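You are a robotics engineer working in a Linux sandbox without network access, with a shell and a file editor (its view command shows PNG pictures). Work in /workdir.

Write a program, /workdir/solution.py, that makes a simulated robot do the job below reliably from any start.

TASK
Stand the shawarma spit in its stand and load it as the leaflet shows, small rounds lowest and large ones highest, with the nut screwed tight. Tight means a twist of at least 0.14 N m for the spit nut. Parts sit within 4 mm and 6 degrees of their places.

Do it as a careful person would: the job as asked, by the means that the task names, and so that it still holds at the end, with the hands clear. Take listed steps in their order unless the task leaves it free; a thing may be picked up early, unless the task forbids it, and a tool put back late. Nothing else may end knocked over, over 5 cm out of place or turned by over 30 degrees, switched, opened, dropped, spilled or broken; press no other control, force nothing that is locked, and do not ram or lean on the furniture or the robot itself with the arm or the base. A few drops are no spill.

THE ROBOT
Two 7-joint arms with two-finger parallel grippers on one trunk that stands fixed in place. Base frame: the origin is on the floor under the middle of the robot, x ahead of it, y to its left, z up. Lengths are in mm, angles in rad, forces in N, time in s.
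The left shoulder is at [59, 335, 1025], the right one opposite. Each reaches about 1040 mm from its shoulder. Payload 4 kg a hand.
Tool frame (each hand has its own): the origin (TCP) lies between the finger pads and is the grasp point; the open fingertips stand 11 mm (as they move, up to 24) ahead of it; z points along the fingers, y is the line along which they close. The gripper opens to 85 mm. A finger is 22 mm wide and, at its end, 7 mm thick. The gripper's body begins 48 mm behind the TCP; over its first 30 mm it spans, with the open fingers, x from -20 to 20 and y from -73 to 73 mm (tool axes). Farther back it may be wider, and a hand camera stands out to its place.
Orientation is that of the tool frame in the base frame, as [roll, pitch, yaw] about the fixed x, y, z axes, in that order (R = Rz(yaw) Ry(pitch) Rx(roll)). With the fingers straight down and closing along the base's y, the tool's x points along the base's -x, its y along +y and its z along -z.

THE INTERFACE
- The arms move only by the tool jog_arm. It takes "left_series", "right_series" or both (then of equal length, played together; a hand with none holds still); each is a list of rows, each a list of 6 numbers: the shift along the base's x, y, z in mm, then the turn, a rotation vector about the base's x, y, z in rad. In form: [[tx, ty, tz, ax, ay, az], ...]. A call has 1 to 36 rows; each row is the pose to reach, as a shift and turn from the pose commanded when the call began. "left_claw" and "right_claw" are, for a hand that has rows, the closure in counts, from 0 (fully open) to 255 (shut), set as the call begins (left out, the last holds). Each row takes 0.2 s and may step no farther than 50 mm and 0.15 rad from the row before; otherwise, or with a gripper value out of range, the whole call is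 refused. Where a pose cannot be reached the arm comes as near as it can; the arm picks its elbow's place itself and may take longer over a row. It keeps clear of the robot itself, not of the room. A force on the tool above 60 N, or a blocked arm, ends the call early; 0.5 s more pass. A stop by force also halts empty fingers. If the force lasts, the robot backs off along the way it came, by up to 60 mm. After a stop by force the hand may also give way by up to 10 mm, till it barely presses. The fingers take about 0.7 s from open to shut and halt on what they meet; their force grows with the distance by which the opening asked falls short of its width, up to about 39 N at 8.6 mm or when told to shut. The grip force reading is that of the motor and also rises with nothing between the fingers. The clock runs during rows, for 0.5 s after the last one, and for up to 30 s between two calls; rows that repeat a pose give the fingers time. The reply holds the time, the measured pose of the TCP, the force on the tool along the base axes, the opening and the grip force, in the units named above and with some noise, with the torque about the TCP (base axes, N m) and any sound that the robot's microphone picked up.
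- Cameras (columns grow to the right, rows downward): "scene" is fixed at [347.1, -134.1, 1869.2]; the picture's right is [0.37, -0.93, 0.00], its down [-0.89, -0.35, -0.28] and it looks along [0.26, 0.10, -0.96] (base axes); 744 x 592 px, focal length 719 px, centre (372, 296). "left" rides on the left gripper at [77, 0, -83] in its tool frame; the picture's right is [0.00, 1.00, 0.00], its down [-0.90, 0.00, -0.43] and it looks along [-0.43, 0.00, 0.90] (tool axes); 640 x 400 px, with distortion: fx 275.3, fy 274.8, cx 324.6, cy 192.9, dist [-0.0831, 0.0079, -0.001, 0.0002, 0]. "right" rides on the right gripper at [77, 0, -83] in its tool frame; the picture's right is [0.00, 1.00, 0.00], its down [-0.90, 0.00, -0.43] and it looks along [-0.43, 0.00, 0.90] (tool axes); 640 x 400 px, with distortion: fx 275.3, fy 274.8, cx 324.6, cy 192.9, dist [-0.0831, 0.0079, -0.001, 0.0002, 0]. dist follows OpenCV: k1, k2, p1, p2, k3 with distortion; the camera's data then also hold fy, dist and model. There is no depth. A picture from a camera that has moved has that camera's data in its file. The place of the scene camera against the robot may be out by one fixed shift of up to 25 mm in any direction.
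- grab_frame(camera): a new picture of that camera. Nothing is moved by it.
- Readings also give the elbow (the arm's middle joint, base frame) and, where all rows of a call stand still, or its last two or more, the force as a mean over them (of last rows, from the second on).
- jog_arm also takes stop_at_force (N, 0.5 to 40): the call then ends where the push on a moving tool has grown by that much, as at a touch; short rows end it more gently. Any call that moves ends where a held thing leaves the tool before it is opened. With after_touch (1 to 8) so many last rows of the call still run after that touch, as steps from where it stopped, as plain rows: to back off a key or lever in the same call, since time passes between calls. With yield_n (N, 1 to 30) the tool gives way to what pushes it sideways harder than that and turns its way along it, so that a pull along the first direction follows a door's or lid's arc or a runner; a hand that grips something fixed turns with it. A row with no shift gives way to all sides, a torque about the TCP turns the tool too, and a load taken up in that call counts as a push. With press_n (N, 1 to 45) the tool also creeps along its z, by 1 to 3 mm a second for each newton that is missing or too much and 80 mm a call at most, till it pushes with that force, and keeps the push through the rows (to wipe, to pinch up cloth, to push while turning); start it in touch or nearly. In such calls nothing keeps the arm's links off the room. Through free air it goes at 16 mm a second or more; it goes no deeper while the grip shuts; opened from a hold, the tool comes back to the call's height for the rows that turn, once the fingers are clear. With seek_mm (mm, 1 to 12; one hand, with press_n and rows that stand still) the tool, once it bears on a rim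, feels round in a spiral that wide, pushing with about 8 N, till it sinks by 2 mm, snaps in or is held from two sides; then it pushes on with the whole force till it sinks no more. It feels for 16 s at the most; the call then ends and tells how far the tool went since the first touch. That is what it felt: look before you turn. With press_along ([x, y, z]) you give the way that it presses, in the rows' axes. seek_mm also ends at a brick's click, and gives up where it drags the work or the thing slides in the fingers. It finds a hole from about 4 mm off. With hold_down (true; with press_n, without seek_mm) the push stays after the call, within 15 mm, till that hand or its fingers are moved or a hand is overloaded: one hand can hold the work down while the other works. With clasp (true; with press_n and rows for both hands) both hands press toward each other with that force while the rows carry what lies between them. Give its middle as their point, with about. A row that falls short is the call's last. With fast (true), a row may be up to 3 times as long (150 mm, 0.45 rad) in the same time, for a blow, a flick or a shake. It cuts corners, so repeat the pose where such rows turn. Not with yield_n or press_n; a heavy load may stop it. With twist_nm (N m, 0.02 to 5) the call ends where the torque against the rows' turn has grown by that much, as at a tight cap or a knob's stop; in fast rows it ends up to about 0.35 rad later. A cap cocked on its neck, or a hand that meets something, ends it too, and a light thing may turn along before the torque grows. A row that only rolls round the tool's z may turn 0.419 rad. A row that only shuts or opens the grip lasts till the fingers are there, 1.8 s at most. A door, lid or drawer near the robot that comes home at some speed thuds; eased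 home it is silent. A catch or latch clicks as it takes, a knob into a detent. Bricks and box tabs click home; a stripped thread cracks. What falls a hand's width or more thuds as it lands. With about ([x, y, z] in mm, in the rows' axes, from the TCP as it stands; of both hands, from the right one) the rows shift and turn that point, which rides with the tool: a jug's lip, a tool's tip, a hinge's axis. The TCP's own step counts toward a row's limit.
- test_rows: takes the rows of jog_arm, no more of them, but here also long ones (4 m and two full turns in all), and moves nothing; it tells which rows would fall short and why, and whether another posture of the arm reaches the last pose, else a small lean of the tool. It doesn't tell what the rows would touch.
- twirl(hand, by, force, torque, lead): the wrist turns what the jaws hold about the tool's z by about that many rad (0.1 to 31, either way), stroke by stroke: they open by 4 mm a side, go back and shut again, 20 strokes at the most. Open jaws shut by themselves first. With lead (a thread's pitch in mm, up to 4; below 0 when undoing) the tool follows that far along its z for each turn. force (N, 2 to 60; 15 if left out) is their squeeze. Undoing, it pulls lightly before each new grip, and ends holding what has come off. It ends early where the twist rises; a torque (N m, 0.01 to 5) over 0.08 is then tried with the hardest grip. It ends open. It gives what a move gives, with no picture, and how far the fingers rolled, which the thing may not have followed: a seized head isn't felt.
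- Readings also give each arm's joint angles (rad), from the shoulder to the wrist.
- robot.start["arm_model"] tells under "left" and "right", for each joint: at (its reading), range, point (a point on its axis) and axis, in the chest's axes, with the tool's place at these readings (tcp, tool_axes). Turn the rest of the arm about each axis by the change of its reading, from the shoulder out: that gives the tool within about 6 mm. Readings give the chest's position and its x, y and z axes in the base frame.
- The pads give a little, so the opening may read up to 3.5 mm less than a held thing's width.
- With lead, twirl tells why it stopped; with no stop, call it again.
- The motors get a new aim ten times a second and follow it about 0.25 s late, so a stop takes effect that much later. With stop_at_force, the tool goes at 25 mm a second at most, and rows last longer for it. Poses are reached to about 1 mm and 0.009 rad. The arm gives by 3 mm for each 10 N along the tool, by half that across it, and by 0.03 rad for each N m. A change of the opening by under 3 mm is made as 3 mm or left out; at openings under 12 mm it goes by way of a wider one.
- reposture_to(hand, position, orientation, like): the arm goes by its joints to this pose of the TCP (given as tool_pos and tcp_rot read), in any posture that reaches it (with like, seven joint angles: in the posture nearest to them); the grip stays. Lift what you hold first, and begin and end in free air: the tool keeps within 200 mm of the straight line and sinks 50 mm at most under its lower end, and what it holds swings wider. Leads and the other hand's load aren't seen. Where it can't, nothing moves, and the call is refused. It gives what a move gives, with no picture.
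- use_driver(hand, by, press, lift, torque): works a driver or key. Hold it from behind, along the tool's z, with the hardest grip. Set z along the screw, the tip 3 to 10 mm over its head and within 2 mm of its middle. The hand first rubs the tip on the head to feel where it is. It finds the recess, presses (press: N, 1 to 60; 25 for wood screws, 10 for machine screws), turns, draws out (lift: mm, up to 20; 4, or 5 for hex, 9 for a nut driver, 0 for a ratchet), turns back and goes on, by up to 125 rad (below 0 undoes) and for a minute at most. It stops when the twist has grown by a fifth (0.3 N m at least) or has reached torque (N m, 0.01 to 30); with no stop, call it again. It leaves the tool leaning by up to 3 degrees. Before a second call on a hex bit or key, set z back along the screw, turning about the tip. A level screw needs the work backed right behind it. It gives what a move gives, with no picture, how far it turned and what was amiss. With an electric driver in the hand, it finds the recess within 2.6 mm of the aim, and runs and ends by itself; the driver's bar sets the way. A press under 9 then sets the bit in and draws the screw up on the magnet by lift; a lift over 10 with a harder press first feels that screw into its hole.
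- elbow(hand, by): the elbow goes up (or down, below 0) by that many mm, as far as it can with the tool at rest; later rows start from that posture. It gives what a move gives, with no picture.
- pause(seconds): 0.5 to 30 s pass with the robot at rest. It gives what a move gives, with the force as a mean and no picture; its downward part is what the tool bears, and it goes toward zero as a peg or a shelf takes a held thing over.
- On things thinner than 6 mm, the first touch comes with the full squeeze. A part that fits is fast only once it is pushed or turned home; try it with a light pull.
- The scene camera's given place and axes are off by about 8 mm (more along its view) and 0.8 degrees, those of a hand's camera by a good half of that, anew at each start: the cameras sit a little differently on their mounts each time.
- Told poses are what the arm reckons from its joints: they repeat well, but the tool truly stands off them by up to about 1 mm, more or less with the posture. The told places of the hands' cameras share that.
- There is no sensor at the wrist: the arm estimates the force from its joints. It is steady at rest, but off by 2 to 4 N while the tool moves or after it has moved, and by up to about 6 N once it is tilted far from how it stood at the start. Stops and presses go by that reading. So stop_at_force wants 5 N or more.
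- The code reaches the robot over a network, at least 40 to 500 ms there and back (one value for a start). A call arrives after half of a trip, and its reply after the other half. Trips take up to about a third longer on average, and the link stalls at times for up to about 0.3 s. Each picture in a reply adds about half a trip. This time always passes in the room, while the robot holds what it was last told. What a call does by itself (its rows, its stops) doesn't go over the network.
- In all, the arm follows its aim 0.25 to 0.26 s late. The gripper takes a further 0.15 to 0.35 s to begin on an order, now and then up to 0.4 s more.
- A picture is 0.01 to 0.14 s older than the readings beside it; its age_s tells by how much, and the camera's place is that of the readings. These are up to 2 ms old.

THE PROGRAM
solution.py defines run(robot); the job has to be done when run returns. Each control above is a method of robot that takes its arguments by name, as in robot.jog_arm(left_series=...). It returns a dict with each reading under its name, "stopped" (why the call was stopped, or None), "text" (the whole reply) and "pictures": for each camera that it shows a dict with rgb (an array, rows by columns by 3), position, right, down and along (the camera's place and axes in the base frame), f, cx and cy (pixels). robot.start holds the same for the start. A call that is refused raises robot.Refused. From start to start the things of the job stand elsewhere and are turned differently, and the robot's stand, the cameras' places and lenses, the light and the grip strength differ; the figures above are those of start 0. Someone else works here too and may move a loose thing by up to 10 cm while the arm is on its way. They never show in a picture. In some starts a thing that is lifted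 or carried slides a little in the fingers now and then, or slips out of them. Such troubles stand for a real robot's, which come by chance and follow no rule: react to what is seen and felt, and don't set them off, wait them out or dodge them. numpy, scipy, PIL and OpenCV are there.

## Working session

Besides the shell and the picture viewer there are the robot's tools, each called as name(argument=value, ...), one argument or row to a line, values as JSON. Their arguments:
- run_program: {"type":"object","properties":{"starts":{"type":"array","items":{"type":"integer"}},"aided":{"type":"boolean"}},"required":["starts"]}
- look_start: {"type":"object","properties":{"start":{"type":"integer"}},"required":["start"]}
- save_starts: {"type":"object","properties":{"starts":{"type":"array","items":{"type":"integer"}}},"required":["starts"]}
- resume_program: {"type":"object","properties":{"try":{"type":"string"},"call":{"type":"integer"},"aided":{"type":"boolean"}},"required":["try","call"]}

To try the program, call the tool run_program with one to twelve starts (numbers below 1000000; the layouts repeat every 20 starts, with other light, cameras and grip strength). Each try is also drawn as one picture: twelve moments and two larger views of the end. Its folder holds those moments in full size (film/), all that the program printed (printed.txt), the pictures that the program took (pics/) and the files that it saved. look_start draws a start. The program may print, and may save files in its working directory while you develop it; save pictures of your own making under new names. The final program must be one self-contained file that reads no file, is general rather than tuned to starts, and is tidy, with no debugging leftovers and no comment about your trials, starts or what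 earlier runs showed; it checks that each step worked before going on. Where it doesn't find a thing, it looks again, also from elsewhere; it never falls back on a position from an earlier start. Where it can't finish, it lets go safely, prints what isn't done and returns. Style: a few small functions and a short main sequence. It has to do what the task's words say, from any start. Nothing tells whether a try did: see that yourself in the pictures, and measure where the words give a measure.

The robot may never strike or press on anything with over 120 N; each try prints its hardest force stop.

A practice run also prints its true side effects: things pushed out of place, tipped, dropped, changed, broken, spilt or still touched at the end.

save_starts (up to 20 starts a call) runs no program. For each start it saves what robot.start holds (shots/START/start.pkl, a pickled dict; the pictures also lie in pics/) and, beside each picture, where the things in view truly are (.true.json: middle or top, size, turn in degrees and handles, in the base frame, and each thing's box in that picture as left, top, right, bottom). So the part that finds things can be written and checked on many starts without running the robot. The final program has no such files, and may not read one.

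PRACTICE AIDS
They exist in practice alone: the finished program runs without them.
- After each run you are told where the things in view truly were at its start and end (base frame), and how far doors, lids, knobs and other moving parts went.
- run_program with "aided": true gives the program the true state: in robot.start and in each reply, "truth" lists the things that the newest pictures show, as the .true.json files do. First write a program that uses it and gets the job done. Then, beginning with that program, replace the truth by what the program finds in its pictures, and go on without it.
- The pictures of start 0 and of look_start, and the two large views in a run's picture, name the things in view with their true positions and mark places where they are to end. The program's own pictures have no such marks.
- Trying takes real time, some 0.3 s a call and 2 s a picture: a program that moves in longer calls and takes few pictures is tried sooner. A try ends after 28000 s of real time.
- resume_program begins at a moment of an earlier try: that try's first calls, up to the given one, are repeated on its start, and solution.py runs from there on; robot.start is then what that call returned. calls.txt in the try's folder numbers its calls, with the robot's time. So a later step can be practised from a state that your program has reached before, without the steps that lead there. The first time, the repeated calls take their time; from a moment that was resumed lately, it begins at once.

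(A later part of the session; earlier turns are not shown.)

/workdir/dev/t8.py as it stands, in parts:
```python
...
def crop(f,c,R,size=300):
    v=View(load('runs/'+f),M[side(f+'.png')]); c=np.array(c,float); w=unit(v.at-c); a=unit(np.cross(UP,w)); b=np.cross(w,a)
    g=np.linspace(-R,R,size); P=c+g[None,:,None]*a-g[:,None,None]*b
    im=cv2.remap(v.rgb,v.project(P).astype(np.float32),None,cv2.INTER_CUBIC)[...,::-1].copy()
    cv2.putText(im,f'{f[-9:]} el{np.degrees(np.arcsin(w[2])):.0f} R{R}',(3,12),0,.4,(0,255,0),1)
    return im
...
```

run_program(
  starts=[222,223,224,225],
)

```text
start 222: the program ran to its end; ended at 1217 s after 659 calls; force stops 0; side effects: none; picture: runs/044_start222/film.png
truly, at the start (base frame, mm): shawarma spit middle [625.0, 170.0, 877.0], turned -90.0 degrees; foot plate middle [760.0, -194.0, 787.0], turned 90.0 degrees; small chicken round middle [760.0, 286.0, 789.0], turned 90.0 degrees; small chicken round middle [760.0, -286.0, 789.0], turned 90.0 degrees; fat round middle [760.0, 194.0, 794.0], turned 90.0 degrees; medium chicken round middle [760.0, 240.0, 799.0], turned 180.0 degrees; medium chicken round middle [760.0, -148.0, 799.0], turned 180.0 degrees; medium chicken round middle [760.0, -378.0, 799.0], turned 180.0 degrees; fat round middle [760.0, -332.0, 794.0], turned 90.0 degrees; large chicken round middle [760.0, 332.0, 809.0], turned 90.0 degrees; large chicken round middle [760.0, 148.0, 809.0], turned 90.0 degrees; large chicken round middle [760.0, -240.0, 809.0], turned 90.0 degrees; onion half middle [519.0, -137.0, 750.0], turned -59.0 degrees; cored tomato middle [617.0, -241.0, 757.0], turned -98.0 degrees; top collar middle [518.0, -336.0, 746.0], turned -79.0 degrees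; spit nut middle [554.0, 189.0, 747.0], turned -99.0 degrees
truly, at the end (base frame, mm): shawarma spit middle [690.0, 0.0, 877.0], turned -93.0 degrees; small chicken round middle [689.0, 0.0, 807.0], turned -90.0 degrees; small chicken round middle [690.0, -1.0, 793.0], turned -42.0 degrees; medium chicken round middle [690.0, -1.0, 835.0], turned -100.0 degrees; medium chicken round middle [689.0, -1.0, 863.0], turned -45.0 degrees; medium chicken round middle [689.0, -1.0, 849.0], turned -45.0 degrees; fat round middle [689.0, 0.0, 821.0], turned -45.0 degrees; large chicken round middle [689.0, 0.0, 919.0], turned -93.0 degrees; large chicken round middle [689.0, 1.0, 905.0], turned -95.0 degrees; large chicken round middle [689.0, 1.0, 891.0], turned -42.0 degrees; onion half middle [690.0, 0.0, 936.0], turned -37.0 degrees; cored tomato middle [690.0, 0.0, 963.0], turned -75.0 degrees; top collar middle [690.0, 0.0, 986.0], turned -57.0 degrees; spit nut middle [690.0, 0.0, 1001.0], turned -126.0 degrees

start 223: the program ran to its end; ended at 1753 s after 897 calls; force stops 0; side effects: none; picture: runs/044_start223/film.png
truly, at the start (base frame, mm): shawarma spit middle [625.0, 170.0, 877.0], turned -90.0 degrees; foot plate middle [760.0, -194.0, 787.0], turned 90.0 degrees; small chicken round middle [760.0, 286.0, 789.0], turned 90.0 degrees; small chicken round middle [760.0, -286.0, 789.0], turned 90.0 degrees; fat round middle [760.0, 194.0, 794.0], turned 90.0 degrees; medium chicken round middle [760.0, 240.0, 799.0], turned 180.0 degrees; medium chicken round middle [760.0, -148.0, 799.0], turned 180.0 degrees; medium chicken round middle [760.0, -378.0, 799.0], turned 180.0 degrees; fat round middle [760.0, -332.0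, 794.0], turned 90.0 degrees; large chicken round middle [760.0, 332.0, 809.0], turned 90.0 degrees; large chicken round middle [760.0, 148.0, 809.0], turned 90.0 degrees; large chicken round middle [760.0, -240.0, 809.0], turned 90.0 degrees; onion half middle [567.0, -82.0, 750.0], turned -55.0 degrees; cored tomato middle [551.0, -217.0, 757.0], turned -99.0 degrees; top collar middle [569.0, -339.0, 746.0], turned -123.0 degrees; spit nut middle [579.0, 285.0, 747.0], turned -61.0 degrees
truly, at the end (base frame, mm): shawarma spit middle [690.0, 0.0, 877.0], turned -93.0 degrees; small chicken round middle [690.0, -1.0, 793.0], turned -115.0 degrees; medium chicken round middle [690.0, 0.0, 835.0], turned -99.0 degrees; medium chicken round middle [689.0, -1.0, 863.0], turned -37.0 degrees; medium chicken round middle [689.0, -1.0, 849.0], turned -43.0 degrees; fat round middle [688.0, -1.0, 821.0], turned -38.0 degrees; large chicken round middle [689.0, 0.0, 905.0], turned -96.0 degrees; large chicken round middle [689.0, 0.0, 919.0], turned -96.0 degrees; large chicken round middle [689.0, 1.0, 891.0], turned 37.0 degrees; onion half middle [691.0, 1.0, 936.0], turned -33.0 degrees; cored tomato middle [691.0, 1.0, 963.0], turned -76.0 degrees; top collar middle [690.0, 0.0, 986.0], turned -131.0 degrees; spit nut middle [690.0, 0.0, 1001.0], turned -88.0 degrees
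the fat round slipped out of the fingers
the large round slipped out of the fingers
the large round slipped out of the fingers
the fingers missed the top collar

start 224: the program ran to its end; ended at 1209 s after 658 calls; force stops 0; side effects: none; picture: runs/044_start224/film.png
truly, at the start (base frame, mm): shawarma spit middle [625.0, 170.0, 877.0], turned -90.0 degrees; foot plate middle [760.0, -194.0, 787.0], turned 90.0 degrees; small chicken round middle [760.0, 286.0, 789.0], turned 90.0 degrees; small chicken round middle [760.0, -286.0, 789.0], turned 90.0 degrees; fat round middle [760.0, 194.0, 794.0], turned 90.0 degrees; medium chicken round middle [760.0, 240.0, 799.0], turned 180.0 degrees; medium chicken round middle [760.0, -148.0, 799.0], turned 180.0 degrees; medium chicken round middle [760.0, -378.0, 799.0], turned 180.0 degrees; fat round middle [760.0, -332.0, 794.0], turned 90.0 degrees; large chicken round middle [760.0, 332.0, 809.0], turned 90.0 degrees; large chicken round middle [760.0, 148.0, 809.0], turned 90.0 degrees; large chicken round middle [760.0, -240.0, 809.0], turned 90.0 degrees; onion half middle [543.0, -149.0, 750.0], turned -74.0 degrees; cored tomato middle [647.0, -270.0, 757.0], turned -98.0 degrees; top collar middle [640.0, -368.0, 746.0], turned -53.0 degrees; spit nut middle [638.0, 279.0, 747.0], turned -98.0 degrees
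truly, at the end (base frame, mm): shawarma spit middle [690.0, 0.0, 877.0], turned -92.0 degrees; small chicken round middle [689.0, 0.0, 793.0], turned -106.0 degrees; small chicken round middle [689.0, -1.0, 807.0], turned -40.0 degrees; medium chicken round middle [689.0, 1.0, 835.0], turned -98.0 degrees; medium chicken round middle [690.0, 0.0, 849.0], turned -41.0 degrees; medium chicken round middle [689.0, 0.0, 863.0], turned -41.0 degrees; fat round middle [689.0, 0.0, 821.0], turned -40.0 degrees; large chicken round middle [690.0, 0.0, 919.0], turned -98.0 degrees; large chicken round middle [689.0, 1.0, 905.0], turned -96.0 degrees; large chicken round middle [689.0, 0.0, 891.0], turned -43.0 degrees; onion half middle [690.0, 1.0, 936.0], turned -50.0 degrees; cored tomato middle [691.0, 1.0, 963.0], turned -75.0 degrees; top collar middle [690.0, 0.0, 986.0], turned -31.0 degrees; spit nut middle [690.0, 0.0, 1001.0], turned -120.0 degrees

start 225: the program ran to its end; ended at 1129 s after 643 calls; force stops 0; side effects: none; picture: runs/044_start225/film.png
truly, at the start (base frame, mm): shawarma spit middle [625.0, 170.0, 877.0], turned -90.0 degrees; foot plate middle [760.0, -194.0, 787.0], turned 90.0 degrees; small chicken round middle [760.0, 286.0, 789.0], turned 90.0 degrees; small chicken round middle [760.0, -286.0, 789.0], turned 90.0 degrees; fat round middle [760.0, 194.0, 794.0], turned 90.0 degrees; medium chicken round middle [760.0, 240.0, 799.0], turned 180.0 degrees; medium chicken round middle [760.0, -148.0, 799.0], turned 180.0 degrees; medium chicken round middle [760.0, -378.0, 799.0], turned 180.0 degrees; fat round middle [760.0, -332.0, 794.0], turned 90.0 degrees; large chicken round middle [760.0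, 332.0, 809.0], turned 90.0 degrees; large chicken round middle [760.0, 148.0, 809.0], turned 90.0 degrees; large chicken round middle [760.0, -240.0, 809.0], turned 90.0 degrees; onion half middle [519.0, -51.0, 750.0], turned -115.0 degrees; cored tomato middle [545.0, -206.0, 757.0], turned -112.0 degrees; top collar middle [647.0, -275.0, 746.0], turned -120.0 degrees; spit nut middle [503.0, 227.0, 747.0], turned -78.0 degrees
truly, at the end (base frame, mm): shawarma spit middle [690.0, 0.0, 877.0], turned -93.0 degrees; small chicken round middle [690.0, -1.0, 793.0], turned -42.0 degrees; medium chicken round middle [689.0, 1.0, 835.0], turned -96.0 degrees; medium chicken round middle [689.0, -1.0, 863.0], turned -39.0 degrees; medium chicken round middle [689.0, -1.0, 849.0], turned -40.0 degrees; fat round middle [689.0, -1.0, 821.0], turned -42.0 degrees; large chicken round middle [689.0, 1.0, 919.0], turned -97.0 degrees; large chicken round middle [689.0, 0.0, 905.0], turned -95.0 degrees; large chicken round middle [689.0, -1.0, 891.0], turned -41.0 degrees; onion half middle [690.0, 0.0, 936.0], turned -94.0 degrees; cored tomato middle [690.0, 1.0, 963.0], turned -90.0 degrees; top collar middle [690.0, 0.0, 986.0], turned -99.0 degrees; spit nut middle [690.0, 0.0, 1001.0], turned -91.0 degrees
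```

```bash
cd /workdir && md5sum solution.py runs/044_start225/solution.py && grep -nE "open\(|pickle|truth|import " solution.py && python3 - <<'EOF'
import glob
from PIL import Image, ImageDraw
ds=sorted(glob.glob('runs/04[34]_start2*'))
out=Image.new('RGB',(1500,1200))
for i,d in enumerate(ds):
    im=Image.open(d+'/film.png').convert('RGB')
    t=im.crop((0,600,1280,1000)).resize((750,234)); ImageDraw.Draw(t).text((4,4),d[-3:],fill='white')
    out.paste(t,(750*(i%2),240*(i//2)))
out.save('v/ends.png')
EOF
```

```text
91326b513894ad2be50480c56d6bee76  solution.py
91326b513894ad2be50480c56d6bee76  runs/044_start225/solution.py
6:import collections
7:import contextlib
8:import copy
9:import itertools
11:import cv2
12:import numpy as np
13:from scipy.optimize import least_squares
14:from scipy.spatial.transform import Rotation
```

View /workdir/v/ends.png

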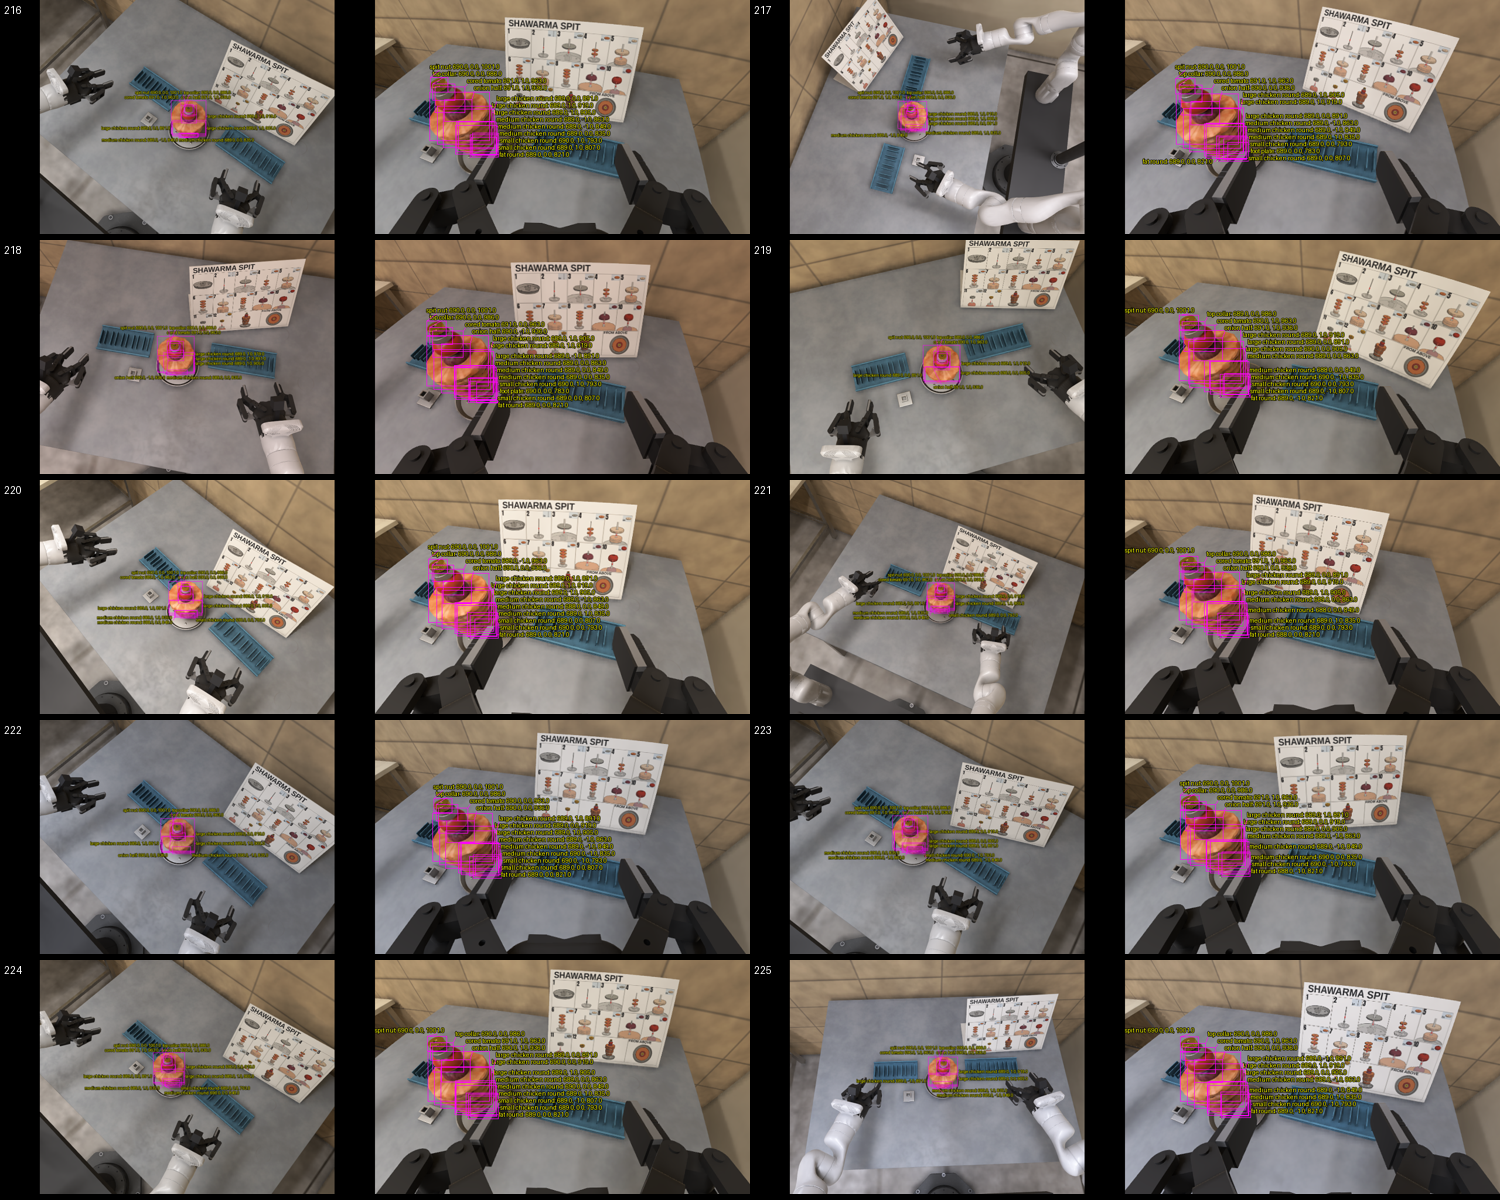

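View /workdir/runs/044_start223/film.png

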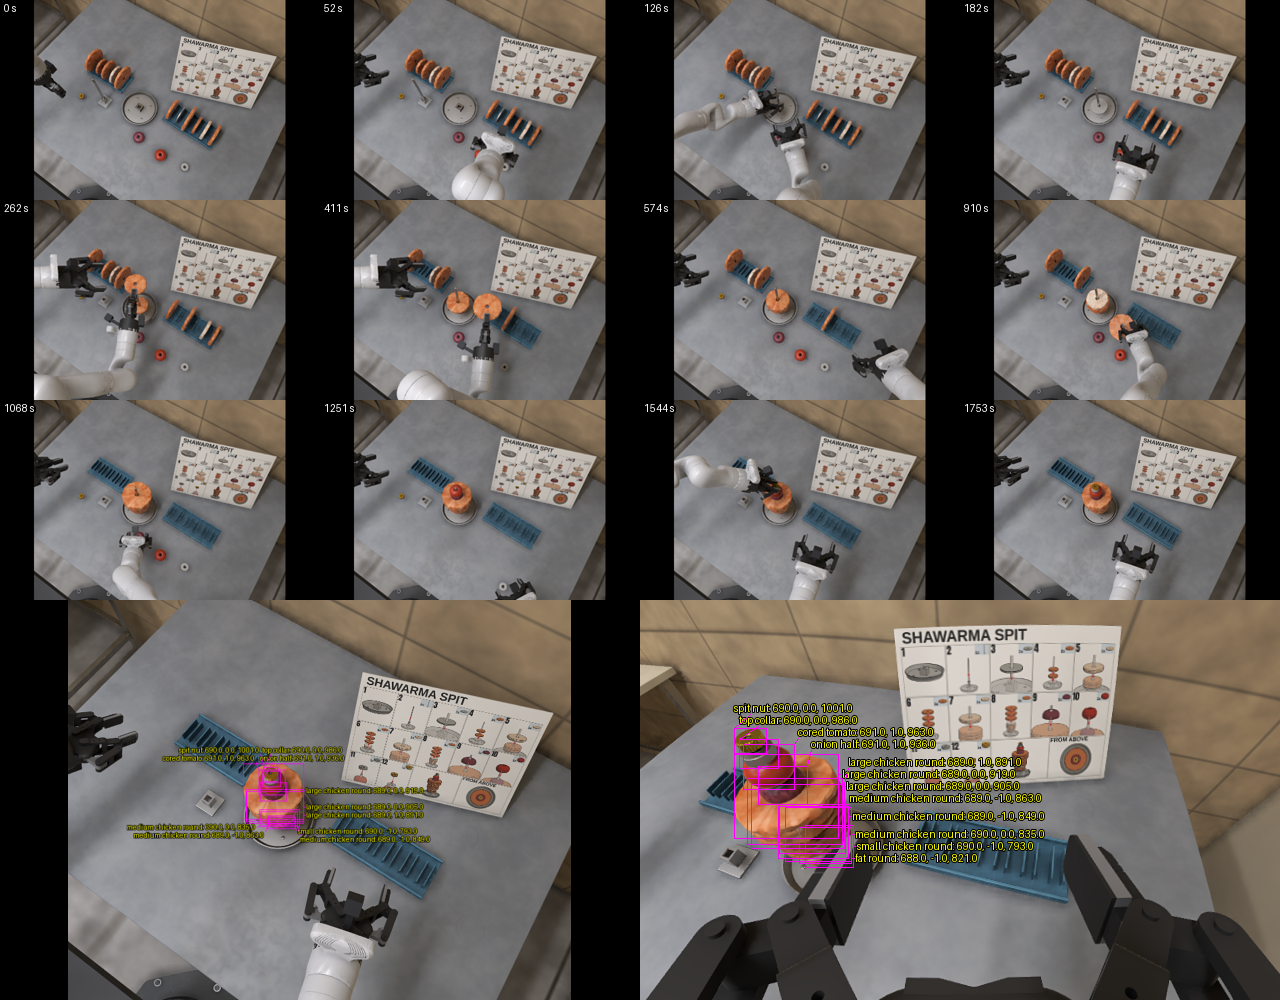

